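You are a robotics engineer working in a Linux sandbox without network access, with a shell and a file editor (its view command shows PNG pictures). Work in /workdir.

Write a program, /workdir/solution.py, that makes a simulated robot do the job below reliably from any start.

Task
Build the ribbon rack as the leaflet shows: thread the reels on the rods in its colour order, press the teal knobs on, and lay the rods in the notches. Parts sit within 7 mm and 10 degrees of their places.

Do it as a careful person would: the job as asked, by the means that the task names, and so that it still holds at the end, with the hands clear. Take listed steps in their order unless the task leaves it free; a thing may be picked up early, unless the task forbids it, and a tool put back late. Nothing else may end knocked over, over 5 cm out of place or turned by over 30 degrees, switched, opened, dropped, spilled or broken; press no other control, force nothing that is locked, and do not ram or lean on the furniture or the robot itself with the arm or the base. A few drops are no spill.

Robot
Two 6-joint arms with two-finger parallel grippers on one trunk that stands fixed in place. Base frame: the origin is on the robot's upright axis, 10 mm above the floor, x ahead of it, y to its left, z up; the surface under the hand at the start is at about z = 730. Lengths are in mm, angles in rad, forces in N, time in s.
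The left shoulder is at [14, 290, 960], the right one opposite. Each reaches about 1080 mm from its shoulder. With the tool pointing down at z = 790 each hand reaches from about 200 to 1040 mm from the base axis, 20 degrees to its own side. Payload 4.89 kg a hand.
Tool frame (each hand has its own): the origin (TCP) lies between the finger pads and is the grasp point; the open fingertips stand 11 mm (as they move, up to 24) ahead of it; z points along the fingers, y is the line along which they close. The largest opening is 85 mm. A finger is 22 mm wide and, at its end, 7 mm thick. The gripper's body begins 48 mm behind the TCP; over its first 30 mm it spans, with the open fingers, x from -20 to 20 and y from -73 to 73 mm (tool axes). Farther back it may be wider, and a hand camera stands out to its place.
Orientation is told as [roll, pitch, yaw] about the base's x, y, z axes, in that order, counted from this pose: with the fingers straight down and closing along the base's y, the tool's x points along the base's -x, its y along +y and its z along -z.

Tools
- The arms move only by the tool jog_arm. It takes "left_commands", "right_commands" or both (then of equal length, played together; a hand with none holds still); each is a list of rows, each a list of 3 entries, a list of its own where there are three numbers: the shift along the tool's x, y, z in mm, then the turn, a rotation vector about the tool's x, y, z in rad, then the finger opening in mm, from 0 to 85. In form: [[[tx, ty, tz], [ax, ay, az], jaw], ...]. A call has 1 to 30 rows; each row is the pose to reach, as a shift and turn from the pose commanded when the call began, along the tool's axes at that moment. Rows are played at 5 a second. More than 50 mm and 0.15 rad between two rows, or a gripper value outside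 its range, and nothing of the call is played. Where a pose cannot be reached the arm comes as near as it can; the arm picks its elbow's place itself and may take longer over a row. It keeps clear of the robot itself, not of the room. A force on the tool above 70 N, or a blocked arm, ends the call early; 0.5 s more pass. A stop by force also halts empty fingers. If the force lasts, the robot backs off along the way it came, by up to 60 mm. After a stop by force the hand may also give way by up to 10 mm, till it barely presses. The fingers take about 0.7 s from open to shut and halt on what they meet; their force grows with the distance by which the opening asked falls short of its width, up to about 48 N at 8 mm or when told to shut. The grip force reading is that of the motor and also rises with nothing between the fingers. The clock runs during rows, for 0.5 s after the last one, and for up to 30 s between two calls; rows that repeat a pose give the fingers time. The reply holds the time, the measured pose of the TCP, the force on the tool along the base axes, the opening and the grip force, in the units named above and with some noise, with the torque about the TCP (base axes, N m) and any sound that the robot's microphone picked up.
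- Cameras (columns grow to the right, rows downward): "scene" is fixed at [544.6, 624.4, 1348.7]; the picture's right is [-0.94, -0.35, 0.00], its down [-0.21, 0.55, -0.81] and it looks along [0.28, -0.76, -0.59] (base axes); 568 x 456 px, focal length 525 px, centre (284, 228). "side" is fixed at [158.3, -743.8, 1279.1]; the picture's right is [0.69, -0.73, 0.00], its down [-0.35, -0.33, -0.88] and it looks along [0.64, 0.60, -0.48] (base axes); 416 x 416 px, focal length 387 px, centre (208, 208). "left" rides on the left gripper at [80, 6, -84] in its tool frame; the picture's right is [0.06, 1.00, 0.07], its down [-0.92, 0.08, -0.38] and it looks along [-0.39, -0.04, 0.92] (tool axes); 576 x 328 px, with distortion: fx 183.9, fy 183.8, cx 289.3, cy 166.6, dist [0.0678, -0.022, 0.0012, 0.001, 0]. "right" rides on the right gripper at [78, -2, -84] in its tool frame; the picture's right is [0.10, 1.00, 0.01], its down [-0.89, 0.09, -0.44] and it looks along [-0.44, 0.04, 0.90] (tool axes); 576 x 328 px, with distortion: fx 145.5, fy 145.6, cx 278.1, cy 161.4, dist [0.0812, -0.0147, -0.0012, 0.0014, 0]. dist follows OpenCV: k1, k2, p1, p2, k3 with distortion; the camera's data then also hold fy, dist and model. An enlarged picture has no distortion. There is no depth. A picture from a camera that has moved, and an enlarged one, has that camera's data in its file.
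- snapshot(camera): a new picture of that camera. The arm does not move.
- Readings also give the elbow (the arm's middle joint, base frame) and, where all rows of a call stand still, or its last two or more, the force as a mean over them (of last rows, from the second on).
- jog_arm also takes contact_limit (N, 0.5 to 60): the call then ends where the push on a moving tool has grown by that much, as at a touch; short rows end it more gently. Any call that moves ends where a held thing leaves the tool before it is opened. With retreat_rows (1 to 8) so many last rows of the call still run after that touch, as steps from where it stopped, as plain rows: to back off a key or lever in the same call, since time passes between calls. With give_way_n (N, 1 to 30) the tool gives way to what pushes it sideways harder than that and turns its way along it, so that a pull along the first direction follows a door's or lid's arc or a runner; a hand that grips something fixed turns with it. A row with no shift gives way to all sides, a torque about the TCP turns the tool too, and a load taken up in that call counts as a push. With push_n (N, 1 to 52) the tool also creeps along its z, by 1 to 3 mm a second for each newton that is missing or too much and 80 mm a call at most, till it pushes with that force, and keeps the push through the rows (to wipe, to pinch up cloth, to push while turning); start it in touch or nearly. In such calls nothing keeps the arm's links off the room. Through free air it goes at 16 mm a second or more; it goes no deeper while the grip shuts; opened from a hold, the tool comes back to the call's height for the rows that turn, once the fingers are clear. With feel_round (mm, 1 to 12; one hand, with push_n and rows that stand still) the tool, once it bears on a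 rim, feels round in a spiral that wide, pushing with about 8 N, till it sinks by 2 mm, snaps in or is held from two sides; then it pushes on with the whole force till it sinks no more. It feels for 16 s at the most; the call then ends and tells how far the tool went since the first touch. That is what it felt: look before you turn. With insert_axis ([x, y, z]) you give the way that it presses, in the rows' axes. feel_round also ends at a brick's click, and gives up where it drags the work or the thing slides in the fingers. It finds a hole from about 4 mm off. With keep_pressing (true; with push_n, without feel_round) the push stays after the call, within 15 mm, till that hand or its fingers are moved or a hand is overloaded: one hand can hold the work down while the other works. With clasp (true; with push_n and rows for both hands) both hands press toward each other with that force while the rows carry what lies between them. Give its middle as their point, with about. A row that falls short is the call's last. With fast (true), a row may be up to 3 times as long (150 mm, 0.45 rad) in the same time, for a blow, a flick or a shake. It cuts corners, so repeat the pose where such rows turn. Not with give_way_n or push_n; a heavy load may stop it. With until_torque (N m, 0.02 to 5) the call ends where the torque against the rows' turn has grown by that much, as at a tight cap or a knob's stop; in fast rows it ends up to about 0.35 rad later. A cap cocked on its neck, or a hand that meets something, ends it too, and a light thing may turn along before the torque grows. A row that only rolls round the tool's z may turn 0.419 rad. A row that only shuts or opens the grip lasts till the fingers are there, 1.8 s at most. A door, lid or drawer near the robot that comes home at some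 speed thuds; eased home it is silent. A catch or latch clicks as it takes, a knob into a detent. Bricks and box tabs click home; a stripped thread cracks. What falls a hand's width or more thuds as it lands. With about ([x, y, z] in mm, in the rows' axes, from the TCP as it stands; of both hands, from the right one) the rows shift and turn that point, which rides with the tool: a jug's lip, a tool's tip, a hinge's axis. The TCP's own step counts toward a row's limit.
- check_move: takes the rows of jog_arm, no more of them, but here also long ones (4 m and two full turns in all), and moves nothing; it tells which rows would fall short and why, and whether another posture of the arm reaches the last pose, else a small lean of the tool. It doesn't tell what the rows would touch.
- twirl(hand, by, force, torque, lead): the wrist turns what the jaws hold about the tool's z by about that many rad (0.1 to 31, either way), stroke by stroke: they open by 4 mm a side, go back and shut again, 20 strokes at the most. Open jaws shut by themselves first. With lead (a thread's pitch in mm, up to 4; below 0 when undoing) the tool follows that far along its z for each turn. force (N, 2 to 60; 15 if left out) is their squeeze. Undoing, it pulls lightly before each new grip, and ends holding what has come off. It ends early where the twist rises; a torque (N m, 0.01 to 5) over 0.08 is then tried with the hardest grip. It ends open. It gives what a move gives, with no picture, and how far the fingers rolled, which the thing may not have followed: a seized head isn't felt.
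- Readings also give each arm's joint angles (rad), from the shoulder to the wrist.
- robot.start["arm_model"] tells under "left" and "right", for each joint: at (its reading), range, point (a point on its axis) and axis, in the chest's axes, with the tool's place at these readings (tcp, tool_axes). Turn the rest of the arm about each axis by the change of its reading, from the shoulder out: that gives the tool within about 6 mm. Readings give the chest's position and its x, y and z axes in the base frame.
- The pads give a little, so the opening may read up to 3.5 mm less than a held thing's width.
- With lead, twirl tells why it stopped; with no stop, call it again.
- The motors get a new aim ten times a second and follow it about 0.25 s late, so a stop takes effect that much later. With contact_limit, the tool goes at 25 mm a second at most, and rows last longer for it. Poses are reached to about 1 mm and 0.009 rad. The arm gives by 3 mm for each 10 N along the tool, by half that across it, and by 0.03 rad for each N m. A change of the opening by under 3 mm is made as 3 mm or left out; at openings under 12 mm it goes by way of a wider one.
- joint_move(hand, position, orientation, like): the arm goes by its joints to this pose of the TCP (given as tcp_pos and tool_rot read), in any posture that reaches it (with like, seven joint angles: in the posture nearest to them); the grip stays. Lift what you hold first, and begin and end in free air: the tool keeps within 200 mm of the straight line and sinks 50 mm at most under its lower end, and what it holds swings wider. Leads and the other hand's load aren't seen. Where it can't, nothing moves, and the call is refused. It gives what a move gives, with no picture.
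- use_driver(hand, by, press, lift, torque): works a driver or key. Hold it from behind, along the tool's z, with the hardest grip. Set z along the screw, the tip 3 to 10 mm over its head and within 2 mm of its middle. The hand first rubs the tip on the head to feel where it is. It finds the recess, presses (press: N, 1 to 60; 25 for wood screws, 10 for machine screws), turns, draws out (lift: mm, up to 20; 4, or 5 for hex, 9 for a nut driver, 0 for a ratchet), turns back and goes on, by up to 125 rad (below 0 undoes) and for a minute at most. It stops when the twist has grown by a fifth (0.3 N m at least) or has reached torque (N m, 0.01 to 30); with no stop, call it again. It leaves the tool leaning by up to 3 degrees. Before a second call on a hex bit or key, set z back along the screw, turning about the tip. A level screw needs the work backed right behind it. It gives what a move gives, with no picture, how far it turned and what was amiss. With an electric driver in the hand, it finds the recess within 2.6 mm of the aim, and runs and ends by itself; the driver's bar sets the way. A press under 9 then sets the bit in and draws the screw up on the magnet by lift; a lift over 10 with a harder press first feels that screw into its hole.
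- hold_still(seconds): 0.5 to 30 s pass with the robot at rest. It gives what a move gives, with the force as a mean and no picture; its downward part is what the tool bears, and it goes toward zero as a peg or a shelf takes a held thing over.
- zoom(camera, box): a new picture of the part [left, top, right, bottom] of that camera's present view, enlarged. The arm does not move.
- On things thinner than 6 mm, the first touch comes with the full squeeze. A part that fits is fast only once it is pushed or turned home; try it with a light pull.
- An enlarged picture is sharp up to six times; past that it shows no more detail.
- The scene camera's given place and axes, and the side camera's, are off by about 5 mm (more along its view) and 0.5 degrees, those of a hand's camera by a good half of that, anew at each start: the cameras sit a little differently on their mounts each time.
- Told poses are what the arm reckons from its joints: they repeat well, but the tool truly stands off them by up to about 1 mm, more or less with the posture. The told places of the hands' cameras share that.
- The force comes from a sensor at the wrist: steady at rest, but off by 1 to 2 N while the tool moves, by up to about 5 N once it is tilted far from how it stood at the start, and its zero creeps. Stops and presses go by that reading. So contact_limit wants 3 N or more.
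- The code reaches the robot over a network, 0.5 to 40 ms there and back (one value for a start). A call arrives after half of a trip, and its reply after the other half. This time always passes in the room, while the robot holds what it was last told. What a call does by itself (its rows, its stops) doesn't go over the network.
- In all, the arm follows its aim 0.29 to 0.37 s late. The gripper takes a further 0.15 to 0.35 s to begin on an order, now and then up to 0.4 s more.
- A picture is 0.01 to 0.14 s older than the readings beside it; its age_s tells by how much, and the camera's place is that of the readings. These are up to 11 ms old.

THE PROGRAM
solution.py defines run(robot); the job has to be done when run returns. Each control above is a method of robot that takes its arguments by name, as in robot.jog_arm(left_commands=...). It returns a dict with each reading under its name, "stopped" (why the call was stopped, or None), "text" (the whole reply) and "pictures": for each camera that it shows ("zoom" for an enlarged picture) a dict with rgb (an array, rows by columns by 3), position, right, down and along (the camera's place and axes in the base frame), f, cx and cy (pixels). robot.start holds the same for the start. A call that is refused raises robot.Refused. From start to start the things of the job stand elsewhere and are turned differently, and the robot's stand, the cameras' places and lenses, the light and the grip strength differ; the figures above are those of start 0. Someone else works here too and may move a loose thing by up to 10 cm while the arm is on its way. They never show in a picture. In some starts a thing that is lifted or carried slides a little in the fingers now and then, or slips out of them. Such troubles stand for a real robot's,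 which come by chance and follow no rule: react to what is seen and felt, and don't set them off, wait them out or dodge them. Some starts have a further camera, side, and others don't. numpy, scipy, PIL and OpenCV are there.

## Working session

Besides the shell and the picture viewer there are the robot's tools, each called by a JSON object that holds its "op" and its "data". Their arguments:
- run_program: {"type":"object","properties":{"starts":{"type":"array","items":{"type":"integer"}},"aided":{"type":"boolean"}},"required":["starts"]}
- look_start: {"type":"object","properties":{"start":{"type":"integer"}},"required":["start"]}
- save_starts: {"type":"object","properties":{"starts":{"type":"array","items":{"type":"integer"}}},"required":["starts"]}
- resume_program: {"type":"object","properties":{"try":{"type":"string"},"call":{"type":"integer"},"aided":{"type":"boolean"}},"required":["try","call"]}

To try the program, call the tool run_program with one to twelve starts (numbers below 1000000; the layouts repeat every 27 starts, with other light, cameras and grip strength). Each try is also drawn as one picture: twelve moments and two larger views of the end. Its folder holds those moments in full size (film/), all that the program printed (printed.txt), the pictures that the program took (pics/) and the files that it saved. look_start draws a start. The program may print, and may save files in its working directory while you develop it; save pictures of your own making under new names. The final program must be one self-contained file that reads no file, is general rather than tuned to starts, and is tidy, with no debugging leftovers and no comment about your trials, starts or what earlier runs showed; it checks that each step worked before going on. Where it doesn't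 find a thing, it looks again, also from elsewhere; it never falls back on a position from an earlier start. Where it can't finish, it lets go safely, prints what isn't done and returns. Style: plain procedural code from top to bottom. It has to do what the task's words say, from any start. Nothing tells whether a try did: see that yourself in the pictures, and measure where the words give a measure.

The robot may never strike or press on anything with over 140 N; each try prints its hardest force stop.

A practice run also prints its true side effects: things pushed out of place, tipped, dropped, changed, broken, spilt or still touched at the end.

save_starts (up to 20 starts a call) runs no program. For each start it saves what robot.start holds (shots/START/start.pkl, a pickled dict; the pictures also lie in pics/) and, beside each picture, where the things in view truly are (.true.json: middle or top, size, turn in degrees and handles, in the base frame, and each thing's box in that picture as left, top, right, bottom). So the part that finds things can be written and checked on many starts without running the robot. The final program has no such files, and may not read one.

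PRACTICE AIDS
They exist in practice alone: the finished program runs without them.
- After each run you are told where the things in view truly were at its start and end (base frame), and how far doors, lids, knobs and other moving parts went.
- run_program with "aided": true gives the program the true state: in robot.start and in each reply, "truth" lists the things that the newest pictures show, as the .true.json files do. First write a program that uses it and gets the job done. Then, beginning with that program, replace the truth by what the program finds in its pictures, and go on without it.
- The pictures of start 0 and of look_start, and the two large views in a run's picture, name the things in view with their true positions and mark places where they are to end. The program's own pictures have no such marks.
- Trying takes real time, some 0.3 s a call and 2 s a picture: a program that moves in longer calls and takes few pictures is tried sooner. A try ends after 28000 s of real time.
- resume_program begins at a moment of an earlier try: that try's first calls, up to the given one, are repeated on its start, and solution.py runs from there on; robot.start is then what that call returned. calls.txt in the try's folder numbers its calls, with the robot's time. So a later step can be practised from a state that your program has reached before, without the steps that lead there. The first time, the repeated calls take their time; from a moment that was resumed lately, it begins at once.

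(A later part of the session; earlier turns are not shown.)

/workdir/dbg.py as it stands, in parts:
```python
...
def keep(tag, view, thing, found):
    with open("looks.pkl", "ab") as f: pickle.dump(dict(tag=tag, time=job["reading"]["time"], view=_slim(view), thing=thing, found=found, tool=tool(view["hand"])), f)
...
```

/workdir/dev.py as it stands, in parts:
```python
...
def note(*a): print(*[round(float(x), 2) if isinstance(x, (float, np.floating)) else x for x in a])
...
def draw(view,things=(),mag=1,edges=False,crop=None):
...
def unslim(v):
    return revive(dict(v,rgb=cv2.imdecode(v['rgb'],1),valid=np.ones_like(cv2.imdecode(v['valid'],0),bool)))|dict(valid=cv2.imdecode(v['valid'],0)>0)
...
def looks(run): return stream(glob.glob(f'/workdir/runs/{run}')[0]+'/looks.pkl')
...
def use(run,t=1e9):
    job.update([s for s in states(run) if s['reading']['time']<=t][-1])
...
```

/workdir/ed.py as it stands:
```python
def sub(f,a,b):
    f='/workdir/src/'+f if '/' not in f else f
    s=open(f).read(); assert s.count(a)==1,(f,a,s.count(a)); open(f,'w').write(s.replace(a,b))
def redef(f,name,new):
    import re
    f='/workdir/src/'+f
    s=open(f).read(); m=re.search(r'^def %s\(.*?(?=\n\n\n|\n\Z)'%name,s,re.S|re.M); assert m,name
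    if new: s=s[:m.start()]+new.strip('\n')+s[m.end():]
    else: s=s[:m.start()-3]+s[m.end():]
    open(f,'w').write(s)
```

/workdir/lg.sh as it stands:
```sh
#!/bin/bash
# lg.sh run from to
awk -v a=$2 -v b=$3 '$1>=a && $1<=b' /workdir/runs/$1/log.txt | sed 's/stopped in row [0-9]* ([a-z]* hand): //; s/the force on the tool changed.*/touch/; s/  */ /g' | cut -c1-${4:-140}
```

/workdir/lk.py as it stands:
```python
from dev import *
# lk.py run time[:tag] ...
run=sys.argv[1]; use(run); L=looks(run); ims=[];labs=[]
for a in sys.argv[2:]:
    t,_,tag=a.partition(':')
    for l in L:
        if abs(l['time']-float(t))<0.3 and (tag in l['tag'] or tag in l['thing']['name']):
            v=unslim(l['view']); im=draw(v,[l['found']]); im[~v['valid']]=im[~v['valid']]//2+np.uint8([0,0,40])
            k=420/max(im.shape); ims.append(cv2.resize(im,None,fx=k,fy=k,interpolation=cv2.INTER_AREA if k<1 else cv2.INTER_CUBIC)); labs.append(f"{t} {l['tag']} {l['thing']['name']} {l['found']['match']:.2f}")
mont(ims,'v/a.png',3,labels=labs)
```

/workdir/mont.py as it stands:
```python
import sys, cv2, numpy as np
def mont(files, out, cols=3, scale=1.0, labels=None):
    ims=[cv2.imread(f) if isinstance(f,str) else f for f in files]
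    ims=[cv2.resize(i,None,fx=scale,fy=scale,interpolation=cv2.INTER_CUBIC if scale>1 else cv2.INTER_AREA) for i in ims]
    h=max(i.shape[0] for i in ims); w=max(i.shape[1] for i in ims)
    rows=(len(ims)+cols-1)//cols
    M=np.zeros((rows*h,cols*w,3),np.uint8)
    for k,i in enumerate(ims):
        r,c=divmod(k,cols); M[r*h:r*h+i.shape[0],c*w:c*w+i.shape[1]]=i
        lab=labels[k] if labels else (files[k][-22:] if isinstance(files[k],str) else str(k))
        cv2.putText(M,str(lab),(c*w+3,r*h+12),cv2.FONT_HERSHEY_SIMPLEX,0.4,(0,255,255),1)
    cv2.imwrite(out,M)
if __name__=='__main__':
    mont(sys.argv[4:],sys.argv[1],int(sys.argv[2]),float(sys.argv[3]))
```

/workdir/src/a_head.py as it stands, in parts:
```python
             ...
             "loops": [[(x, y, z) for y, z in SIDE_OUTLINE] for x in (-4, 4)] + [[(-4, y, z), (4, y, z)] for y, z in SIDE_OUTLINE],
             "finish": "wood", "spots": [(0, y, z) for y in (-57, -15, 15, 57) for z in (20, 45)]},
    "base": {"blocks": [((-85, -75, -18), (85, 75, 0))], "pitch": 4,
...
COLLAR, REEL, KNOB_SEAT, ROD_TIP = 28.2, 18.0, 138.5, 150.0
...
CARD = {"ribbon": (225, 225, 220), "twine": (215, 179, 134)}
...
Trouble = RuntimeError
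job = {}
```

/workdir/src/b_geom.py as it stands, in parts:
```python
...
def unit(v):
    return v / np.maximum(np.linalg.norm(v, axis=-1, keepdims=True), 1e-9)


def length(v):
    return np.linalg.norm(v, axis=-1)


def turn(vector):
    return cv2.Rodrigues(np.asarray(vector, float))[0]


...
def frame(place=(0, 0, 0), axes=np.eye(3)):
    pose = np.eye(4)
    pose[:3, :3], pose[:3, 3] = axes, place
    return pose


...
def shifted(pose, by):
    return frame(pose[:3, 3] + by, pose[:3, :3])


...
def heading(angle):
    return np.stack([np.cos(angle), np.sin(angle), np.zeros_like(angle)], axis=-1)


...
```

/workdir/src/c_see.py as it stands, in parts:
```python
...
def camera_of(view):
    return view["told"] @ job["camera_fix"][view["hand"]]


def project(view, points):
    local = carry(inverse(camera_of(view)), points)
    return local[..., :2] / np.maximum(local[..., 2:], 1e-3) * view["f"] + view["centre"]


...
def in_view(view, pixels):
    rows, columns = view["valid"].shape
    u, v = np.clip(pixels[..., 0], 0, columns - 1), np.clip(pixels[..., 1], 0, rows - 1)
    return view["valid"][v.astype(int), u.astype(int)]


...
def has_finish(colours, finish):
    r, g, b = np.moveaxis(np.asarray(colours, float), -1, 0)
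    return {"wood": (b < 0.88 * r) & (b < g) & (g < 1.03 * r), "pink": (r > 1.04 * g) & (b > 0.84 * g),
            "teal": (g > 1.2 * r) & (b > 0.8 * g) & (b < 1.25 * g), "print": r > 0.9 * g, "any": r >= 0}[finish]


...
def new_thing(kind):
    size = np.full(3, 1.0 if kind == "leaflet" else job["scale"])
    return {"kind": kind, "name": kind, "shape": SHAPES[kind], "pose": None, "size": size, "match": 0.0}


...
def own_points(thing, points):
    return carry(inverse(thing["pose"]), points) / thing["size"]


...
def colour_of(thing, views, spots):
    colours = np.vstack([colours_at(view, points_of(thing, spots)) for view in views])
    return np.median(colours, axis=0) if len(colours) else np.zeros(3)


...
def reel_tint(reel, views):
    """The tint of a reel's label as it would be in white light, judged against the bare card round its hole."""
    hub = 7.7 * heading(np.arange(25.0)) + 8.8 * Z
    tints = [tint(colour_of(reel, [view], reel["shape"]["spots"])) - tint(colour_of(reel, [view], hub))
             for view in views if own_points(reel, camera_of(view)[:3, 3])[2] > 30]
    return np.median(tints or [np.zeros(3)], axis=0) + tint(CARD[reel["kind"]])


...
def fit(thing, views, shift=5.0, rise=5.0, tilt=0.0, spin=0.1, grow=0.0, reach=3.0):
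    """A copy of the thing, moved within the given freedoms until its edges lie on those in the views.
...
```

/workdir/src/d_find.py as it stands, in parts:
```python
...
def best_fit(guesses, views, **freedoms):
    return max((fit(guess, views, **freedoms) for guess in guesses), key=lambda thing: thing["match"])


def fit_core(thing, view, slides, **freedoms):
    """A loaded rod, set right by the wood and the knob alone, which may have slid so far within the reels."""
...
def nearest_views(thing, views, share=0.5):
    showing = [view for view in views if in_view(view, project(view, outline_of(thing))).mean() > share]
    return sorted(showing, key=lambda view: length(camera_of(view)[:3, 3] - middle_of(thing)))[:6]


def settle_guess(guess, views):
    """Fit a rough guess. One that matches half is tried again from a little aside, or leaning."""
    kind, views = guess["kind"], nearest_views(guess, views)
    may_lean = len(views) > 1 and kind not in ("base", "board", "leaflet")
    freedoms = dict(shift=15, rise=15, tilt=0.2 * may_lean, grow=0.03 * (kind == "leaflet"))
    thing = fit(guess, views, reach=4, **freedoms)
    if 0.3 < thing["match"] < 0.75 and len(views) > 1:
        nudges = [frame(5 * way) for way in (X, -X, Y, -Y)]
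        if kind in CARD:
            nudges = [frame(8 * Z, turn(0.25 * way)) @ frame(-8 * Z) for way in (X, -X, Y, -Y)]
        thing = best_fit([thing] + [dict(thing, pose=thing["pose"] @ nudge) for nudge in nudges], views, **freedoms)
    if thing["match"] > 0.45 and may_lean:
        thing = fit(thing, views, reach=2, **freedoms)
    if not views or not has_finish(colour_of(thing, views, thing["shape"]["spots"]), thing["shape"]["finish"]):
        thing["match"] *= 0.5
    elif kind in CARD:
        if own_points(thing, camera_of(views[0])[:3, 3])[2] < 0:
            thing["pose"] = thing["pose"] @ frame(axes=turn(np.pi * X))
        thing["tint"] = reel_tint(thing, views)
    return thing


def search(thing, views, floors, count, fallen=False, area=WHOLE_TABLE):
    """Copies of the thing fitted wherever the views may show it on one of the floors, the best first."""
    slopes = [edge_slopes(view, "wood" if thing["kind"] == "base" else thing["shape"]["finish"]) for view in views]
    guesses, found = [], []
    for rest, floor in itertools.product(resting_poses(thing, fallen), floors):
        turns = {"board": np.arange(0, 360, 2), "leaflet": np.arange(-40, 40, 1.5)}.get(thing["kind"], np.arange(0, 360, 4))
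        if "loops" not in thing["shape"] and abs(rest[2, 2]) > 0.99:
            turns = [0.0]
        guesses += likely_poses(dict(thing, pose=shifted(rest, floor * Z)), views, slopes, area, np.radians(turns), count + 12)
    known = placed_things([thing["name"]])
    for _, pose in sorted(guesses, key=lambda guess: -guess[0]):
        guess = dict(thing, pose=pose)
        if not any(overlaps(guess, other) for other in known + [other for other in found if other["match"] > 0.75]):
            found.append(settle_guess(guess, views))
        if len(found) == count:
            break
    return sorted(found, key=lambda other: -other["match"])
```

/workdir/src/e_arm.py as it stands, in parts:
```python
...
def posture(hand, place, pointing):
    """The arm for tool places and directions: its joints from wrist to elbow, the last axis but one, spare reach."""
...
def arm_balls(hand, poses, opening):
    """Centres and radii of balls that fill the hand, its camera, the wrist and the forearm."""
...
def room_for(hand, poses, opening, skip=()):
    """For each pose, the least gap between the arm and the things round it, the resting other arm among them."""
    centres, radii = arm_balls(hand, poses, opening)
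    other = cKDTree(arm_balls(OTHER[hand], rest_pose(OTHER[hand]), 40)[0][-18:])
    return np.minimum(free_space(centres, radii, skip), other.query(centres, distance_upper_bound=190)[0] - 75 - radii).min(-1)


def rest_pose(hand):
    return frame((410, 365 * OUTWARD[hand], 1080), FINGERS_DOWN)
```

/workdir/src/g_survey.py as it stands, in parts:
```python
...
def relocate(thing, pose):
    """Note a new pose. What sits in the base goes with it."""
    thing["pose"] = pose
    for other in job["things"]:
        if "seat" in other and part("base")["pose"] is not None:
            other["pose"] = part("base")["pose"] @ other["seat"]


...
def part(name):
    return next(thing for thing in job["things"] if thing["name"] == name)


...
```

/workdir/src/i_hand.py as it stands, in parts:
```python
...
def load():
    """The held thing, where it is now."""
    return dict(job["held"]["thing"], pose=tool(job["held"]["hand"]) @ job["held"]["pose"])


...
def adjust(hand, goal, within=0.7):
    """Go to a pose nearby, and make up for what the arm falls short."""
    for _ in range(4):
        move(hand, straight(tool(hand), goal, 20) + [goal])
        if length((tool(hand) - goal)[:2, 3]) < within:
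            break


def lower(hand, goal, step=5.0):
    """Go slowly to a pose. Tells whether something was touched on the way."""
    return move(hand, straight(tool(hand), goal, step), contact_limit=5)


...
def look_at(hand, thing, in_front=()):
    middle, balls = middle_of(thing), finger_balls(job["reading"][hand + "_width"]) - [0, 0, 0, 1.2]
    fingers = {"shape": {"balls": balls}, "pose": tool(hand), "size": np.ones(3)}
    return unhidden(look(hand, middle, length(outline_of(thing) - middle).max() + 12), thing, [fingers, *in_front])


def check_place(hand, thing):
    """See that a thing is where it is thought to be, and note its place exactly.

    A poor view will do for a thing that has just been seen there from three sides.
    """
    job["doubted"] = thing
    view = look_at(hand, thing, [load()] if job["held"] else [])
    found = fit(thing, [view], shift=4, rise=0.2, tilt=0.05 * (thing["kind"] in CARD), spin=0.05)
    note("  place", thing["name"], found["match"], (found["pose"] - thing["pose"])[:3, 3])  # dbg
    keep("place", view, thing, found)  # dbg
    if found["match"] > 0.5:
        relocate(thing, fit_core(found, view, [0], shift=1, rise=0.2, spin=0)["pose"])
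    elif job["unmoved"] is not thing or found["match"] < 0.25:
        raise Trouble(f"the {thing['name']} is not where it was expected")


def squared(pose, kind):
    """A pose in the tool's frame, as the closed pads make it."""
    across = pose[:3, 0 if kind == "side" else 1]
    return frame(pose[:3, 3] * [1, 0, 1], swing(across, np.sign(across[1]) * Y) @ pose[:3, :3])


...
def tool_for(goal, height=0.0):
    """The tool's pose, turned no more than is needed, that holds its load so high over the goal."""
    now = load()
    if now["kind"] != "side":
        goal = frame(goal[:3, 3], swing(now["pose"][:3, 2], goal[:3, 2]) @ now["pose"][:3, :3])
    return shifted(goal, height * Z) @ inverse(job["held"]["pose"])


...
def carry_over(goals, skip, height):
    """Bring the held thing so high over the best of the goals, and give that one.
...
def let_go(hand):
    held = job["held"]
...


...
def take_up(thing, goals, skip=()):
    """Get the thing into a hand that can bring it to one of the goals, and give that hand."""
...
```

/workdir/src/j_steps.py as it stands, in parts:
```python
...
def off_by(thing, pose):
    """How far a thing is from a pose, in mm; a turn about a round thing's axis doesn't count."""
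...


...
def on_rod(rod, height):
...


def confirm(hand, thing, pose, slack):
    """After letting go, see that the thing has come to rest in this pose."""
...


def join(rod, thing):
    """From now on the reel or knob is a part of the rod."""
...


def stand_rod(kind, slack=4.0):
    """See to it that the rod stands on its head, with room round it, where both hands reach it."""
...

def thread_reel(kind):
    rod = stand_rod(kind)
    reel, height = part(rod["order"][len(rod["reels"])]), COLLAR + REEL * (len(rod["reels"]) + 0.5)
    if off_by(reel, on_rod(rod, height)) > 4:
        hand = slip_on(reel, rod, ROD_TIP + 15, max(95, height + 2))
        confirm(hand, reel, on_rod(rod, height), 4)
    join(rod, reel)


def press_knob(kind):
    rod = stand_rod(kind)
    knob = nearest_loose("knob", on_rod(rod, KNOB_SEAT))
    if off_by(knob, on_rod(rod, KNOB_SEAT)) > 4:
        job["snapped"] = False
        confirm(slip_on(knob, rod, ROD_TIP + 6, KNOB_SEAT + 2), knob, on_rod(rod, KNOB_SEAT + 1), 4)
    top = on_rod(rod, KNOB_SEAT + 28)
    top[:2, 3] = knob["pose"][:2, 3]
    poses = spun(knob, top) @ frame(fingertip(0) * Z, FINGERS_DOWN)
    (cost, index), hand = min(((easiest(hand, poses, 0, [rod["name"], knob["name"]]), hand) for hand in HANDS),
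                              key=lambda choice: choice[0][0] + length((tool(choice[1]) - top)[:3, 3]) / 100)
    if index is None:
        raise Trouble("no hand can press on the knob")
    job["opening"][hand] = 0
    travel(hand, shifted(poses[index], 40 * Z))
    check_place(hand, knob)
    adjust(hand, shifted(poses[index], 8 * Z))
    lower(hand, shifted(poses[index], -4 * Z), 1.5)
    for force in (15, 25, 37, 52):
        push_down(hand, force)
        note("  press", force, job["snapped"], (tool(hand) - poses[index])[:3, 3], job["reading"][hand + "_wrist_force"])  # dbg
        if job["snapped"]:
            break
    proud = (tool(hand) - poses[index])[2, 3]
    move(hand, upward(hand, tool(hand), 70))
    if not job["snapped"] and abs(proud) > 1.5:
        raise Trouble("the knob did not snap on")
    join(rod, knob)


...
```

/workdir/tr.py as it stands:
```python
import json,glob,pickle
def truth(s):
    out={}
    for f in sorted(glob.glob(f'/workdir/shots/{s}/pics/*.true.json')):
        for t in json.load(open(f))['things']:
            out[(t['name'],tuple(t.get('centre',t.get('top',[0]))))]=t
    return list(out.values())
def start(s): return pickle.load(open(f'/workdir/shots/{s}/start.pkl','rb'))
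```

View /workdir/v/a.png

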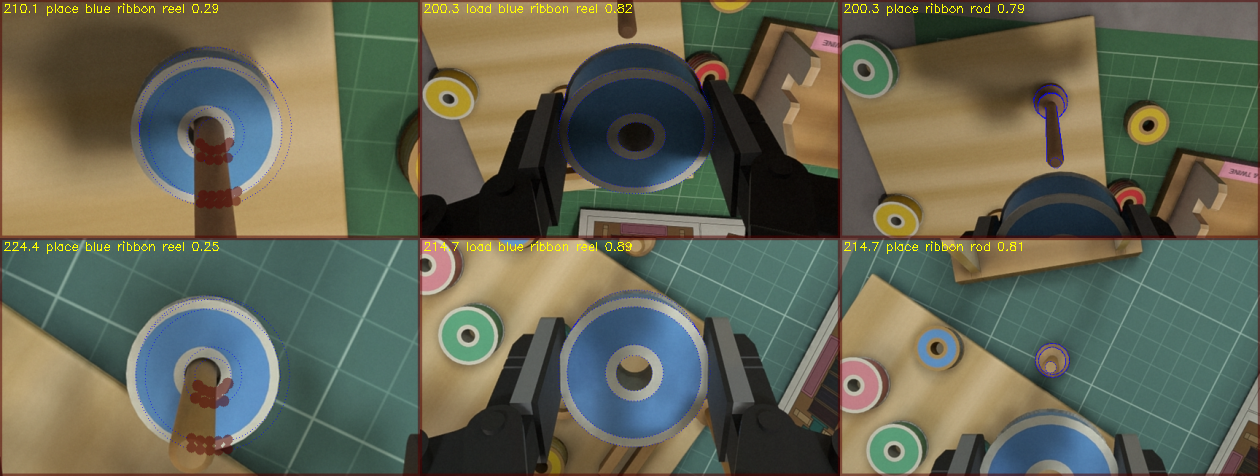

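```bash
cd /workdir && ./lg.sh 012_start6 0 75 900 | grep -v "  !" | head -12; cat t8.py; cat > t20.py <<'E'
from dev import *
D=pickle.load(open('runs/012_start6/tour1.pkl','rb')); use('012_start6',100); views=[unslim(v) for v in D['views']]
t=[q for q in truth(6) if 'side' in q['name']]; print(t)
ims=[]
for v in views:
    p=np.array([893,-327,780.])
    if in_view(v,project(v,p)): ims.append(draw(v,[],1,edges=True,crop=(p,300)))
mont(ims,'v/a.png',4)
E
python t20.py
```

```text
 0.0 STEP survey () 0 call None
 40.1 calibrated 12 66 0.15 [-2.52 -2.48 8.64 -0.02 -3.23 -0.59 0.16 0.21 2.86 3.5 9.55 -4.96]
 40.1 kit 974.73 743.28 0.93
 40.1 stock [('base', (0.94, [769.0, -36.0, 761.0], 0)), ('first board', (0.7, [827.0, 208.0, 752.0], 0)), ('second board', (0.69, [816.0, -333.0, 752.0], 0)), ('leaflet', (0.7, [989.0, -32.0, 748.0], 60)), ('first side', (0.85, [893.0, -328.0, 765.0], 0)), ('second side', None), ('ribbon rod', (0.88, [664.0, 74.0, 743.0], 0)), ('twine rod', (0.84, [846.0, -506.0, 744.0], 0)), ('red ribbon reel', (0.91, [832.0, -270.0, 760.0], 1)), ('pink ribbon reel', (0.94, [757.0, 142.0, 760.0], 0)), ('yellow ribbon reel', (0.91, [843.0, 259.0, 760.0], 1)), ('green ribbon reel', (0.92, [638.0, -252.0, 760.0], 0)), ('blue ribbon reel', (0.9, [607.0, -324.0, 758.0], 15)), ('purple ribbon reel', (0.92, [736.0, 239.0, 760.0], 1)), ('red twine reel', (0.96, [950.0, -353.0, 757.0], 16)), ('pink twine reel', (0.91, [747.0, 327.0, 761.0], 0)), ('yellow twine reel', (0.83, [871.0, -436.0, 760.0], 2)), ('green 
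 40.1 leaflet 0.93 ribbon ('blue', 'red', 'yellow', 'purple', 'pink', 'green') 6 6
 40.1 leaflet 0.93 twine ('pink', 'yellow', 'green', 'blue', 'purple', 'red') 6 6
 40.1 STEP ready_rod ('ribbon',) 0 call 106
 40.1 take ribbon rod left 0.12 [664.34 73.85 743.33] 0.18 0.0
 74.2 place ribbon rod 0.86 [-0.06 0.52 0.01]
from dev import *
for s in map(int,sys.argv[1:]):
    D=load_survey(s); V=D['views']; t=time.time()
    calibrate(V); measure_kit(V); job['things']=list_kit(); 
    _n=note; note=lambda *a:0
    import dev; dev.note=note
    take_stock(V); dev.note=_n; note=_n
    print(s,round(time.time()-t),' '.join(x['kind'][:2]+(':None' if x['pose'] is None else '%d'%(100*x['match'])) for x in job['things']))
    T={x['name']:x for x in truth(s)}
    for x in job['things']:
        if x['name'] in T and x['pose'] is not None and length(x['pose'][:3,3]-T[x['name']]['centre'])>4: print('  WRONG',x['name'],x['pose'][:3,3],T[x['name']]['centre'])
    P=np.vstack([depth_points(h,p) for h,p in D['trios']]+[np.zeros((0,3))]); map_clutter(P); find_bench(); read_leaflet(V)
    pickle.dump(dict(job,P=P),open(f'v/job{s}.pkl','wb'))
[{'name': 'rack side', 'centre': [902.0, 188.0, 803.0], 'size': [136.0, 8.0, 102.0], 'yaw': 75.0, 'tilt': 0, 'foot_top_z': [752.0, 855.0], 'box': [124, 239, 157, 278]}, {'name': 'rack side', 'centre': [893.0, -327.0, 803.0], 'size': [136.0, 8.0, 102.0], 'yaw': 94.0, 'tilt': 0, 'foot_top_z': [752.0, 855.0], 'box': [192, 173, 202, 203]}]
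```

View /workdir/v/a.png

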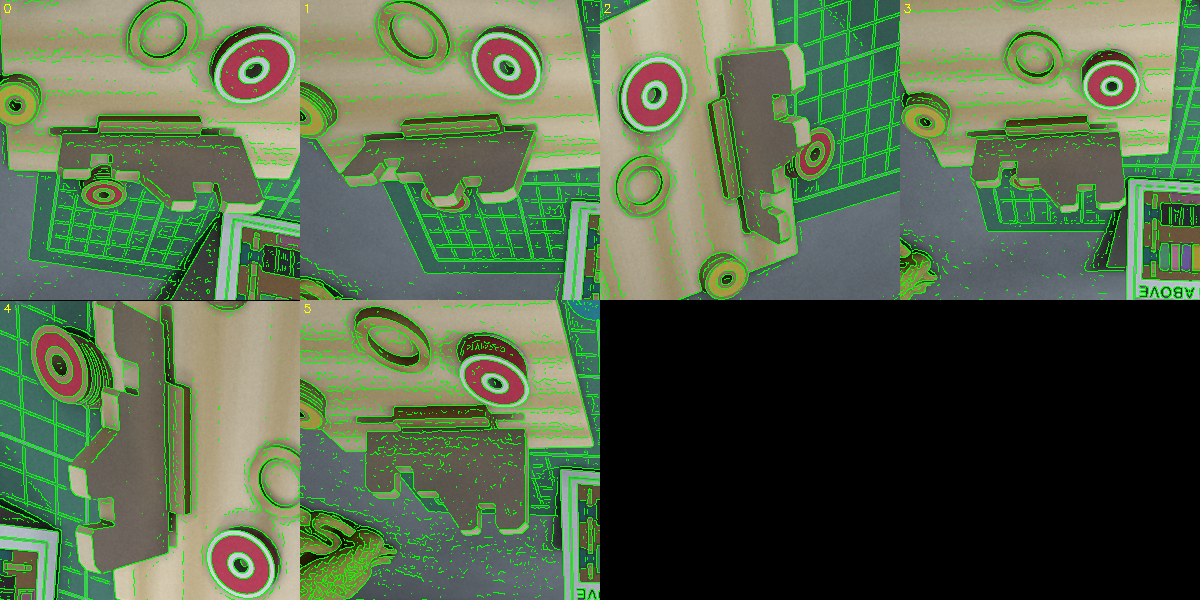

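```bash
cd /workdir && grep -v "  !" runs/012_start6/log.txt | awk '$1>85' | cut -c1-170 | head -32; cat > t20.py <<'E'
from dev import *
D=pickle.load(open('runs/012_start6/tour1.pkl','rb')); use('012_start6',45); views=[unslim(v) for v in D['views']]
for n in ('first side','second side'): part(n)['pose']=None
for f in search(new_thing('side'),views,job['table']+np.array([0,8,17]),6):
    V=nearest_views(f,views); print(f['match'],f['pose'][:3,3],colour_of(f,V,f['shape']['spots']),[colour_of(f,[v],f['shape']['spots']) for v in V])
E
python t20.py
```

```text
  86.5   slipped? 0.69 0.74
  86.5   load ribbon rod 0.69 [-0.04  0.23  0.34] [-0.05  0.16 -0.  ]
  91.8   stop stopped in row 11 (left hand): the force on the tool changed by as much as was asked; the 
  91.8   down [ 0.51  0.4  -1.23] [0.4, 0.2, 0.6]
  95.0   place ribbon rod 0.84 [ 0.12  0.4  -0.01]
  95.0 STEP ready_rod ('twine',) 0 call 120
  95.0 take twine rod right 0.15 [ 846.04 -506.25  743.66] 0.07 0.0
 102.9   place twine rod 0.84 [ 0.55 -1.1   0.  ]
 106.6   place twine rod 0.8 [ 0.34  0.22 -0.  ]
 110.0   width 9.5 9.75 [-0.03  0.12  0.05]
 116.5   slipped? 0.54 0.62
 116.5   load twine rod 0.54 [-0.56 -0.03 -0.03] [-0.06 -0.11 -0.  ]
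 121.2   stop stopped in row 9 (right hand): the force on the tool changed by as much as was asked; the 
 121.2   down [-0.2   0.44  0.06] [0.2, 0.0, 1.2]
 124.4   place twine rod 0.83 [-0.24 -0.07 -0.  ]
 124.4 STEP seat_side ((-65, 0, 0),) 0 call 135
 124.4 take first side right 0.78 [ 893.   -327.58  765.43] 0.28 0.0
 128.4   place first side 0.78 [-0.24  0.96 -0.03]
 132.4   place first side 0.82 [ 0.64  0.31 -0.02]
 135.8   width 7.6 7.8 [-0.12 -0.24 -0.28]
 142.4   load first side 0.9 [ 0.02  0.03 -0.32] [-0.08  0.22 -0.11]
 142.4   place base 0.86 [ 0.94 -0.83 -0.07]
 147.5   in [0.2  0.22 0.06] [-1.1, 0.0, 3.1]
 150.7   place base 0.88 [-0.62 -0.09 -0.02]
 150.7   place first side 0.87 [ 0.08 -0.03 -0.03]
 150.7 STEP seat_side ((65, 0, 0),) 0 call 151
 183.6 stock [('second side', None)]
 183.6 TROUBLE the second side is nowhere to be seen
 183.6 STEP seat_side ((65, 0, 0),) 1 call 225
 220.7 stock [('second side', None)]
 220.7 TROUBLE the second side is nowhere to be seen
 220.7 STEP seat_side ((65, 0, 0),) 2 call 300
0.8503787878787878 [ 893.   -327.58  765.43] [100.   92.5  81.5] [array([100.5,  92. ,  81.5]), array([107. ,  99. ,  88.5]), array([102. ,  93.5,  83. ]), array([99. , 91.5, 81.5]), array([99.5, 91.5, 80. ]), array([95. , 87. , 76.5])]
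0.42340126493323965 [902.4  188.01 765.27] [148.  153.5 156. ] [array([155. , 159.5, 161.5]), array([146. , 150. , 155.5]), array([131. , 135.5, 140.5]), array([156.5, 161.5, 165. ]), array([143. , 147. , 150.5]), array([148., 154., 158.])]
0.3862928348909657 [ 901.87 -550.41  769.6 ] [90.5 83.5 64.5] [array([92. , 83.5, 76. ]), array([92. , 70.5, 42.5]), array([84.5, 91.5, 96.5]), array([95.5, 83.5, 55.5])]
0.3459715639810427 [ 900.11 -549.5   774.99] [86.5 82.5 57. ] [array([87.5, 80.5, 70.5]), array([85., 66., 40.]), array([84.5, 91. , 97. ]), array([105. ,  82.5,  52.5])]
0.33282674772036475 [ 898.85 -397.49  765.45] [98. 97. 85.] [array([100.5, 101. ,  98.5]), array([98.5, 97.5, 84.5]), array([99., 99., 96.]), array([98.5, 97. , 94. ]), array([91.5, 94. , 91.5])]
0.28955223880597014 [ 900.43 -549.44  760.86] [87. 82. 52.] [array([88. , 82.5, 55. ]), array([83.5, 64.5, 40. ]), array([86. , 90.5, 97.5]), array([94. , 76. , 47.5])]
```

```bash
cd /workdir && cat > t21.py <<'E'
from dev import *
for k in (1,2,3,4):
    D=pickle.load(open(f'runs/012_start5/tour{k}.pkl','rb')); use('012_start5',300); views=[unslim(v) for v in D['views']]
    job['things']=[]
    print(k,job['table'],job['scale'],[q['centre'] for q in truth(5) if 'base' in q['name']])
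    for f in search(new_thing('base'),views,job['table']+np.array([0,8]),4)[:2]:
        V=nearest_views(f,views); print(f['match'],f['pose'][:3,3],colour_of(f,V,f['shape']['spots']),[colour_of(f,[v],f['shape']['spots']).tolist() for v in V][:4])
E
python t21.py; grep -n "TROUBLE" runs/012_start{5,9,13,17,1,2,4,10,11}/log.txt | cut -c1-130
```

```text
1 745.0928603815463 0.9611979341999957 [[708.0, -68.0, 755.0]]
0.9170616113744076 [707.79 -68.11 762.64] [211.  165.5 208. ] [[0.0, 0.0, 0.0], [204.0, 160.0, 202.0], [215.0, 169.5, 215.0], [216.0, 162.0, 208.0]]
0.35517452541334965 [765.13 221.54 753.02] [205. 188. 163.] [[171.0, 157.5, 145.5], [205.5, 187.5, 169.5], [217.5, 196.0, 165.5], [208.0, 191.5, 164.0]]
2 745.0928603815463 0.9611979341999957 [[708.0, -68.0, 755.0]]
0.9508748317631225 [707.79 -67.8  762.43] [220. 174. 220.] [[213.5, 169.5, 213.0], [217.0, 164.0, 211.0], [221.5, 176.0, 222.5], [230.0, 184.5, 232.0]]
0.23824257425742573 [ 732.44 -328.76  759.32] [192. 180. 154.] [[186.0, 175.5, 149.5], [199.0, 187.5, 158.0], [202.5, 191.5, 164.5], [190.0, 180.0, 155.0]]
3 745.0928603815463 0.9611979341999957 [[708.0, -68.0, 755.0]]
0.4244060475161987 [707.84 -67.85 762.14] [175.5 149.  122. ] [[172.5, 151.0, 126.5], [180.0, 154.5, 121.5], [179.5, 151.5, 123.5], [177.0, 150.5, 118.0]]
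0.41414141414141414 [707.83 -67.98 762.38] [175. 149. 122.] [[172.5, 151.0, 126.5], [180.0, 155.0, 121.5], [179.5, 152.0, 124.0], [177.0, 150.5, 118.0]]
4 745.0928603815463 0.9611979341999957 [[708.0, -68.0, 755.0]]
0.4275202354672553 [707.75 -67.81 762.31] [170. 145. 117.] [[173.5, 151.5, 125.5], [160.0, 137.0, 108.5], [171.0, 142.5, 109.5], [175.5, 148.0, 120.5]]
0.27444987775061125 [765.18 221.48 755.17] [209. 192. 170.] [[178.5, 163.5, 151.5], [219.0, 202.5, 180.0], [205.5, 183.5, 162.0], [214.5, 194.0, 170.5]]
runs/012_start5/log.txt:5:  42.3 TROUBLE the base is not in sight
runs/012_start5/log.txt:10: 115.4 TROUBLE the base is not in sight
runs/012_start5/log.txt:15: 189.8 TROUBLE the base is not in sight
runs/012_start5/log.txt:190: 780.2 TROUBLE the first knob did not go over the rod's tip
runs/012_start9/log.txt:14:  84.8 TROUBLE the ribbon rod slipped out of the fingers
runs/012_start9/log.txt:22: 120.7 TROUBLE the fingers did not get down to the ribbon rod
runs/012_start13/log.txt:153: 497.7 TROUBLE the purple twine reel is not where it was expected
runs/012_start13/log.txt:223: 685.9 TROUBLE the twine rod is not where it was expected
runs/012_start17/log.txt:180: 565.4 TROUBLE the second knob is not where it was expected
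runs/012_start1/log.txt:101: 346.3 TROUBLE the green ribbon reel is not where it was expected
runs/012_start4/log.txt:50: 197.1 TROUBLE the blue ribbon reel is not where it was expected
runs/012_start11/log.txt:51: 194.7 TROUBLE the blue ribbon reel is not where it was expected
runs/012_start11/log.txt:99: 344.5 TROUBLE the pink ribbon reel slipped out of the fingers
```

```bash
cd /workdir && ./lg.sh 012_start5 760 820 120; echo; ./lg.sh 012_start9 70 150 120; echo; ./lg.sh 012_start13 680 712 120; echo;  ./lg.sh 012_start17 545 590 120; python lk.py 012_start13 685.9 && cp v/a.png v/a1.png; python lk.py 012_start17 565.4 && cp v/a.png v/a2.png
```

```text
 763.1 place first knob 0.87 [ 0.85 0.18 -0.01]
 766.8 place first knob 0.81 [ 0.21 0.23 -0.02]
 770.7 width 30.4 30.76 [ 0.38 -0.32 0.36]
 775.5 load first knob 0.8 [-0.12 0.32 0.31] [-0.25 -0.72 -0. ]
 775.5 place ribbon rod 0.95 [-0.67 2.14 -0.02]
 775.5 core 0.62 [0.55 0.11 0.01]
 780.2 stop touch
 780.2 on [0.3 0.19 6.73] [0.2, 0.1, 0.7]
 780.2 TROUBLE the first knob did not go over the rod's tip
 780.2 STEP press_knob ('ribbon',) 1 call 715
 796.1 stock []
 801.0 load first knob 0.82 [-0.02 0.26 0.01] [ 0.03 -0.44 0. ]
 801.0 place ribbon rod 0.94 [ 0.19 -0.87 -0.01]
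 801.0 core 0.56 [0.53 0.09 0.01]
 804.9 on [-0.32 0.68 0.69] [0.8, -0.2, -0.4]
 808.1 place first knob 0.78 [ 1.02 -0.08 0. ]
 810.6 place first knob 0.83 [ 0.28 -0.34 0.02]
 814.2 stop touch
 815.7 ! heard: snap
 815.7 press 15 True [0.57 0.01 0.34] [0.0, 0.3, 13.7]
 817.0 STEP press_knob ('twine',) 0 call 746
 817.0 take second knob right 0.15 [ 865.03 -301.73 753.37] 0.53 0.0

 72.7 place ribbon rod 0.78 [-0.33 0.1 -0.01]
 76.4 place ribbon rod 0.75 [-0.86 -0.15 -0.03]
 79.7 width 9.2 9.53 [-0.12 -0.41 0.02]
 83.4 ! heard: thud
 83.4 stop the held thing left the tool; the commanded pose is now th
 84.8 TROUBLE the ribbon rod slipped out of the fingers
 84.8 STEP ready_rod ('ribbon',) 1 call 115
 102.6 stock [('ribbon rod', (0.9, [536.0, -186.0, 763.0], 90))]
 102.6 take ribbon rod left 4.38 [ 536.48 -186.29 762.93] 90.03 30.0
 118.6 place ribbon rod 0.72 [ 0.46 -0.18 -0.01]
 119.8 ! left hand out of reach, approached as far as the arm can: row 3 (row 3: the arm would meet the other arm; short
 119.8 place ribbon rod 0.69 [-0.06 -0.22 -0. ]
 120.7 ! left hand out of reach, approached as far as the arm can: row 1 (row 1: the arm would meet the other arm; short
 120.7 TROUBLE the fingers did not get down to the ribbon rod
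 120.7 STEP ready_rod ('ribbon',) 2 call 140
 144.1 stock []
 144.1 take ribbon rod left 7.6 [ 536.84 -186.24 761.24] 89.73 40.0

 681.6 place ribbon rod 0.65 [-0.64 0.65 -0.01]
 681.6 core 0.55 [-0.07 -0.01 0.04]
 681.6 STEP lay_rod ('twine',) 0 call 461
 681.6 take twine rod left 3.81 [640.69 -48.39 730.8 ] 0.0 -55.0
 685.9 place twine rod 0.5 [-0.32 -0.12 0. ]
 685.9 TROUBLE the twine rod is not where it was expected
 685.9 STEP lay_rod ('twine',) 1 call 463
 708.1 stock []
 708.1 take twine rod left 4.02 [640.21 -47.91 730.08] 0.19 -55.0

 546.9 place second knob 0.81 [-0.04 0.29 -0.03]
 550.3 width 30.1 30.3 [ 0.17 0.17 -0.08]
 557.5 load second knob 0.84 [ 0.18 -0.23 0.27] [0.28 1. 0.32]
 562.2 stop touch
 562.2 down [-0.11 0.19 -0.96] [2.4, 1.8, -0.7]
 565.4 place second knob 0.21 [-0.54 -0.12 -0.01]
 565.4 TROUBLE the second knob is not where it was expected
 565.4 STEP press_knob ('twine',) 1 call 396
 585.2 stock []
 585.2 take second knob left 3.71 [532.46 251.57 754.99] 91.69 30.0
```

```bash
cd /workdir && cat src/e_arm.py; grep -h "out of reach" runs/01[012]_*/log.txt | cut -c1-210 | head; python -c "
import cv2,numpy as np
cv2.imwrite('v/a.png',np.hstack([cv2.resize(cv2.imread(f)[:,:420],(420,260)) for f in ('v/a1.png','v/a2.png')]))"
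```

```text
# ---------------------------------------------------------------- the arms and the room they need

def tool(hand):
    reading = job["reading"]
    return frame(reading[hand + "_tcp_pos"], tool_axes(*reading[hand + "_tool_rot"]))


def tool_axes(roll, pitch, yaw):
    return Rotation.from_euler("xyz", [roll, pitch, yaw]).as_matrix() @ FINGERS_DOWN


def posture(hand, place, pointing):
    """The arm for tool places and directions: its joints from wrist to elbow, the last axis but one, spare reach."""
    foot = np.array([60.0, 420 * OUTWARD[hand], 960])
    wrist = place - 242 * pointing
    out = (wrist - foot)[..., :2]
    pan = np.arctan2(out[..., 1], out[..., 0]) + OUTWARD[hand] * np.arcsin(np.minimum(134 / length(out), 1))
    across = heading(pan + np.pi / 2)
    bend = np.cross(pointing, across)
    knuckle = wrist - 100 * unit(bend)
    forearm = knuckle + 134 * OUTWARD[hand] * across
    span, along = length(forearm - foot), unit(forearm - foot)
    run = np.clip((span ** 2 + 425 ** 2 - 392 ** 2) / (2 * span), 0, 425)[..., None]
    elbow = foot + run * along + np.sqrt(425 ** 2 - run ** 2) * np.cross(along, across)
    spare = np.minimum.reduce([815 - span, span - 260, length(out) - 270, 300 * (length(bend) - 0.4),
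                               300 * ((unit(bend) * heading(pan)).sum(-1) + 0.1)])
    return np.stack([wrist, knuckle, forearm, elbow], axis=-2), unit(bend), spare


def roll_of(hand, poses):
    """The angle of the last joint."""
    bend = posture(hand, poses[..., :3, 3], poses[..., :3, 2])[1]
    return np.arctan2((poses[..., :3, 0] * np.cross(poses[..., :3, 2], bend)).sum(-1), -(poses[..., :3, 0] * bend).sum(-1))


def pose_with_roll(hand, place, pointing, roll):
    bend = posture(hand, place, pointing)[1]
    x = np.sin(roll) * np.cross(pointing, bend) - np.cos(roll) * bend
    return frame(place, np.column_stack([x, np.cross(pointing, x), pointing]))


def spare_reach(hand, poses):
    return np.minimum(posture(hand, poses[..., :3, 3], poses[..., :3, 2])[2], 200 * (2.95 - np.abs(roll_of(hand, poses))))


def fingertip(opening):
    """How far the fingertips stand ahead of the TCP."""
    return np.sqrt(57.15 ** 2 - (opening / 2 - 5.4) ** 2) - 32.5


def finger_balls(opening):
    """Balls (x, y, z, radius) that fill the fingers and the palm, in the tool's frame."""
    y, z = opening / 2, fingertip(opening)
    quarter = [(7.5, y + 3.8, z - 3.8, 4), (2.5, y + 3.8, z - 3.8, 4), (4, y + 7.3, z - 12, 7.7), (4, y + 7.3, z - 23, 7.7),
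               (4, y + 7.3, z - 34, 7.7), (6, y + 12, z - 47, 11), (5, y + 22, z - 48, 11),
               (0, y / 2 + 44, z / 2 - 65, 10), (0, 62, -80, 12), (11, y / 2 + 10, z / 2 - 62, 9),
               (0, 45, -84, 12), (0, 24, -85, 20), (9, 14, -59, 12), (9, 0, -59, 12)]
    return np.unique([(i * a, j * b, c, r) for a, b, c, r in quarter for i in (-1, 1) for j in (-1, 1)], axis=0)


def arm_balls(hand, poses, opening):
    """Centres and radii of balls that fill the hand, its camera, the wrist and the forearm."""
    camera = carry(job["mount"][hand], -13 * Z)
    balls = np.vstack([finger_balls(opening), (*camera, 20), (55, 0, -116, 16), (-40, 10, -102, 20), (-40, -10, -102, 20),
                       (0, 0, -120, 41), (0, 0, -155, 43), (0, 0, -195, 46)])
    shares = np.array([(1, 0, 0, 0), (0.5, 0.5, 0, 0), (0, 1, 0, 0), (0, 0.5, 0.5, 0)]
                      + [(0, 0, 1 - share, share) for share in np.linspace(0, 1, 6)])
    joints = shares @ posture(hand, poses[..., :3, 3], poses[..., :3, 2])[0]
    centres = balls[:, :3] @ np.swapaxes(poses[..., :3, :3], -1, -2) + poses[..., None, :3, 3]
    return np.concatenate([centres, joints], axis=-2), np.concatenate([balls[:, 3], np.full(len(shares), 66)])


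def placed_things(skip=()):
    return [thing for thing in job["things"] if thing["pose"] is not None and thing["name"] not in skip]


def free_space(centres, radii, skip=()):
    """The gaps, up to 40 mm, between balls and all that is on the table. A floor needs a much smaller gap."""
    points, radii = centres.reshape(-1, 3), np.broadcast_to(radii, centres.shape[:-1]).ravel()
    to_walls = TABLE_HALF_WIDTH - np.abs(carry(inverse(job["bench"]), points)[:, 1])
    gaps = np.minimum(job["clutter"].query(points, distance_upper_bound=106)[0], to_walls) - radii - 6
    gaps = np.minimum(np.minimum(gaps, 40), 8 * (points[:, 2] - job["table"] - radii))
    for thing in placed_things(skip):
        outline = outline_of(thing)
        near = np.maximum(outline.min(0) - 18 * Z - points, points - outline.max(0)).max(1) < gaps + radii
        gaps[near] = np.minimum(gaps[near], (distance_to(thing, points[near]) - radii[near]) * (8 if thing["kind"] == "board" else 1))
    return gaps.reshape(centres.shape[:-1])


def room_for(hand, poses, opening, skip=()):
    """For each pose, the least gap between the arm and the things round it, the resting other arm among them."""
    centres, radii = arm_balls(hand, poses, opening)
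    other = cKDTree(arm_balls(OTHER[hand], rest_pose(OTHER[hand]), 40)[0][-18:])
    return np.minimum(free_space(centres, radii, skip), other.query(centres, distance_upper_bound=190)[0] - 75 - radii).min(-1)


def rest_pose(hand):
    return frame((410, 365 * OUTWARD[hand], 1080), FINGERS_DOWN)
 628.7   ! left hand out of reach, approached as far as the arm can: row 20 (row 20: the arm would meet the robot's body; short by 27.0 mm and 0.017 rad)
 119.8   ! left hand out of reach, approached as far as the arm can: row 3 (row 3: the arm would meet the other arm; short by 8.0 mm and 0.0 rad)
 120.7   ! left hand out of reach, approached as far as the arm can: row 1 (row 1: the arm would meet the other arm; short by 5.0 mm and 0.0 rad)
```

View /workdir/v/a.png

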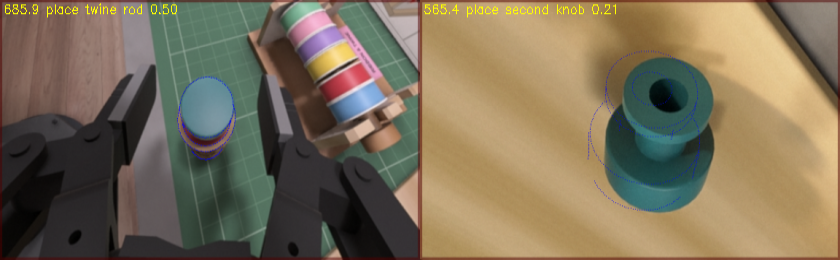

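```bash
cd /workdir && cat > t22.py <<'E'
from dev import *
import re
for d in sorted(glob.glob('runs/01[012]_*')):
    L=open(d+'/log.txt').read().split('\n'); out=[]
    for i,l in enumerate(L):
        if re.search(r'   on \[',l):
            n=[x for x in L[i+1:i+4] if 'place' in x and 'reel' in x]
            if n: out.append('%.1f'%length(np.array(re.search(r'\[(.*)\]',n[0])[1].split(),float)))
    print(d[5:],' '.join(out))
use('012_start9',119); l=[l for l in looks('012_start9') if abs(l['time']-119.8)<.3][0]
c,r=arm_balls('left',l['tool'],30); c2,r2=arm_balls('right',rest_pose('right'),40)
G=length(c[:,None]-c2)-r[:,None]-r2; i,j=np.unravel_index(G.argmin(),G.shape); print(G.min(),i-len(c),j-len(c2),c[i],c2[j],room_for('left',l['tool'],30,['ribbon rod']),l['tool'])
print(posture('left',l['tool'][:3,3],l['tool'][:3,2])[0],posture('right',rest_pose('right')[:3,3],-Z)[0])
E
python t22.py; grep -B6 "robot's body" runs/01[012]_*/log.txt | cut -c1-150
```

```text
010_start0 1.0 1.0 0.4 0.8 0.3 1.0 0.6 1.4 1.2 0.8 0.3 0.4
011_start13 0.5 0.4 0.6 0.5
011_start17 1.0 0.5 0.4 0.8 0.8 0.4 0.6 1.0 0.8 0.7 0.4 0.4
011_start3 0.7 1.3 0.8 0.9 1.0 0.5 0.9 0.5 0.4 0.5 0.8 1.1
011_start7 0.5 0.9 1.3 0.5 1.4 0.7 0.7 1.3 0.3 0.4 0.5 0.9
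012_start1 0.7 1.5 0.7 0.7 1.0 0.9 0.5 0.8 0.9 1.1 0.6 0.5
012_start10 0.7 0.5 0.1 0.3 0.3 0.7 0.7 0.7 1.0 0.7 1.0 0.8
012_start11 0.6 0.8 1.0 0.6 0.4 1.1 0.1 0.7 0.7 0.9 0.5 0.9
012_start12 0.5
012_start13 0.2 0.7 0.7 0.1 0.5 1.1 0.4 0.8 0.9 0.4 0.3 1.1
012_start17 0.5 0.6 0.4 1.0 1.1 1.1 0.4 0.7 0.9 0.7 0.8 0.8
012_start2 0.2 1.0 0.9 0.4 1.5 1.0 0.5 0.6 0.8 1.0 0.5 1.2
012_start4 0.5 0.9 0.7 0.6 1.3 1.0 0.4 1.6 0.4 0.2 0.4 1.0
012_start5 0.2 1.1 0.8 1.1 1.2 1.0 1.0 0.7 1.2 0.2 0.8 0.7
012_start6 
012_start8 0.8
012_start9 0.5 1.6 1.5 0.2 0.7 1.0 1.0 1.6 1.0 0.4 0.6 0.5
139.4214289683565 -17 -29 [ 374.39 -200.57  979.1 ] [ 406.   -337.7  1069.25] 40.0 [[   0.5     0.05    0.87  412.2 ]
 [   0.02   -1.      0.04 -192.9 ]
 [   0.87    0.     -0.5   859.  ]
 [   0.      0.      0.      1.  ]]
[[ 202.64 -202.88  979.62]
 [ 167.35 -127.22  924.58]
 [ 288.8   -70.58  924.58]
 [ 193.29  134.19 1244.91]] [[ 410.   -365.   1322.  ]
 [ 312.68 -342.01 1322.  ]
 [ 281.87 -472.42 1322.  ]
 [ -98.47 -382.56 1352.57]]
runs/011_start7/log.txt- 614.9   core 0.69 [-0.03  0.11  0.41]
runs/011_start7/log.txt- 620.7   laid [ 1.1   0.28 -1.14] [0.3, 1.0, 0.0]
runs/011_start7/log.txt- 623.8   place ribbon rod 0.64 [-0.54  0.21  0.01]
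runs/011_start7/log.txt- 623.8   core 0.59 [0.15 0.16 0.05]
runs/011_start7/log.txt- 623.8 STEP lay_rod ('twine',) 0 call 432
runs/011_start7/log.txt- 623.8 take twine rod left 3.78 [711.11 -80.27 743.11] 0.0 -65.0
runs/011_start7/log.txt: 628.7   ! left hand out of reach, approached as far as the arm can: row 20 (row 20: the arm would meet the robot's body; shor
```

```bash
cd /workdir
cat > e1.py <<'E'
from ed import *
sub('a_head.py','''             "finish": "wood", "spots": [(0, y, z) for y in (-57, -15, 15, 57) for z in (20, 45)]},''','''             "finish": "any", "spots": [(0, 0, 45)]},''')
sub('d_find.py','''"wood" if thing["kind"] == "base" else''','''"wood" if thing["kind"] in ("base", "side") else''')
redef('d_find.py','settle_guess','''
def looks_right(thing, views):
    return bool(views) and has_finish(colour_of(thing, views, thing["shape"]["spots"]), thing["shape"]["finish"])


def settle_guess(guess, views):
    """Fit a rough guess. One that matches half is tried again from a little aside, or leaning."""
    kind, views = guess["kind"], nearest_views(guess, views)
    may_lean = len(views) > 1 and kind not in ("base", "board", "leaflet")
    freedoms = dict(shift=15, rise=15, tilt=0.2 * may_lean, grow=0.03 * (kind == "leaflet"))
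    thing = fit(guess, views, reach=4, **freedoms)
    if kind == "base" and not looks_right(thing, views):
        thing = fit(dict(thing, pose=thing["pose"] @ frame(axes=turn(np.pi * Z))), views, **freedoms)
    if 0.3 < thing["match"] < 0.75 and len(views) > 1:
        nudges = [frame(5 * way) for way in (X, -X, Y, -Y)]
        if kind in CARD:
            nudges = [frame(8 * Z, turn(0.25 * way)) @ frame(-8 * Z) for way in (X, -X, Y, -Y)]
        thing = best_fit([thing] + [dict(thing, pose=thing["pose"] @ nudge) for nudge in nudges], views, **freedoms)
    if thing["match"] > 0.45 and may_lean:
        thing = fit(thing, views, reach=2, **freedoms)
    if not looks_right(thing, views):
        thing["match"] *= 0.5
    elif kind in CARD:
        if own_points(thing, camera_of(views[0])[:3, 3])[2] < 0:
            thing["pose"] = thing["pose"] @ frame(axes=turn(np.pi * X))
        thing["tint"] = reel_tint(thing, views)
    return thing
''')
sub('e_arm.py','''    spare = np.minimum.reduce([815 - span, span - 260, length(out) - 270, 300 * (length(bend) - 0.4),
                               300 * ((unit(bend) * heading(pan)).sum(-1) + 0.1)])''','''    spare = np.minimum.reduce([815 - span, span - 260, length(out) - 270, np.minimum(wrist, knuckle)[..., 0] - 205,
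                               300 * (length(bend) - 0.4), 300 * ((unit(bend) * heading(pan)).sum(-1) + 0.1)])''')
redef('i_hand.py','check_place','''
def check_place(hand, thing):
    """See that a thing is about where it is thought to be, and note its place exactly.

    A poor view will do for a thing that has just been seen there from three sides.
    """
    job["doubted"] = thing
    view = look_at(hand, thing, [load()] if job["held"] else [])
    freedoms = dict(shift=4, rise=0.2, tilt=0.05 * (thing["kind"] in CARD), spin=0.05)
    found = fit(thing, [view], **freedoms)
    if found["match"] < 0.6:
        aside = best_fit([dict(thing, pose=shifted(thing["pose"], 5 * way)) for way in heading(0.9 * np.arange(7))], [view], **freedoms)
        note("  aside?", found["match"], aside["match"])  # dbg
        found = aside if aside["match"] > max(found["match"] + 0.15, 0.55) else found
    note("  place", thing["name"], found["match"], (found["pose"] - thing["pose"])[:3, 3])  # dbg
    keep("place", view, thing, found)  # dbg
    if found["match"] > 0.45:
        relocate(thing, fit_core(found, view, [0], shift=1, rise=0.2, spin=0)["pose"])
    elif job["unmoved"] is not thing or found["match"] < 0.25:
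        raise Trouble(f"the {thing['name']} is not where it was expected")
''')
redef('j_steps.py','slip_on','''
def is_on(rod, thing, height):
    return rod["pose"] is not None and off_by(thing, on_rod(rod, height)) < 4


def slip_on(thing, rod, start, end, rest):
    """Take a reel or knob over the rod's tip from one height on the rod to another, and let it slide to its rest."""
    hand = take_up(thing, [on_rod(rod, end)], [rod["name"]])
    carry_over([on_rod(rod, end)], [rod["name"]], start + 55 - end)
    check_place(hand, rod)
    adjust(hand, tool_for(on_rod(rod, start)))
    if not lower(hand, tool_for(on_rod(rod, max(start - 18, end))), 2.0) and start - 18 > end:
        lower(hand, tool_for(on_rod(rod, end)))
    note("  on", (load()["pose"] - on_rod(rod, end))[:3, 3], job["reading"][hand + "_wrist_force"])  # dbg
    if own_points(rod, load()["pose"][:3, 3])[2] > start - 11:
        raise Trouble(f"the {thing['name']} did not go over the rod's tip")
    let_go(hand)
    confirm(hand, thing, on_rod(rod, rest), 12)
    if off_by(thing, on_rod(rod, rest)) > 2.5:
        rod["pose"] = shifted(rod["pose"], (thing["pose"] - rod["pose"])[:3, 3] * [1, 1, 0])
''')
redef('j_steps.py','thread_reel','''
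def thread_reel(kind):
    rod = part(f"{kind} rod")
    reel, height = part(rod["order"][len(rod["reels"])]), COLLAR + REEL * (len(rod["reels"]) + 0.5)
    if not is_on(rod, reel, height):
        slip_on(reel, stand_rod(kind), ROD_TIP + 15, max(95, height + 2), height)
    join(rod, reel)
''')
sub('j_steps.py','''    if off_by(knob, on_rod(rod, KNOB_SEAT)) > 4:
        job["snapped"] = False
        confirm(slip_on(knob, rod, ROD_TIP + 6, KNOB_SEAT + 2), knob, on_rod(rod, KNOB_SEAT + 1), 4)
''','''    if not is_on(rod, knob, KNOB_SEAT + 1):
        job["snapped"] = False
        slip_on(knob, rod, ROD_TIP + 6, KNOB_SEAT + 2, KNOB_SEAT + 1)
''')
E
python e1.py && ./build.sh
```

```text
1666 solution.py
```

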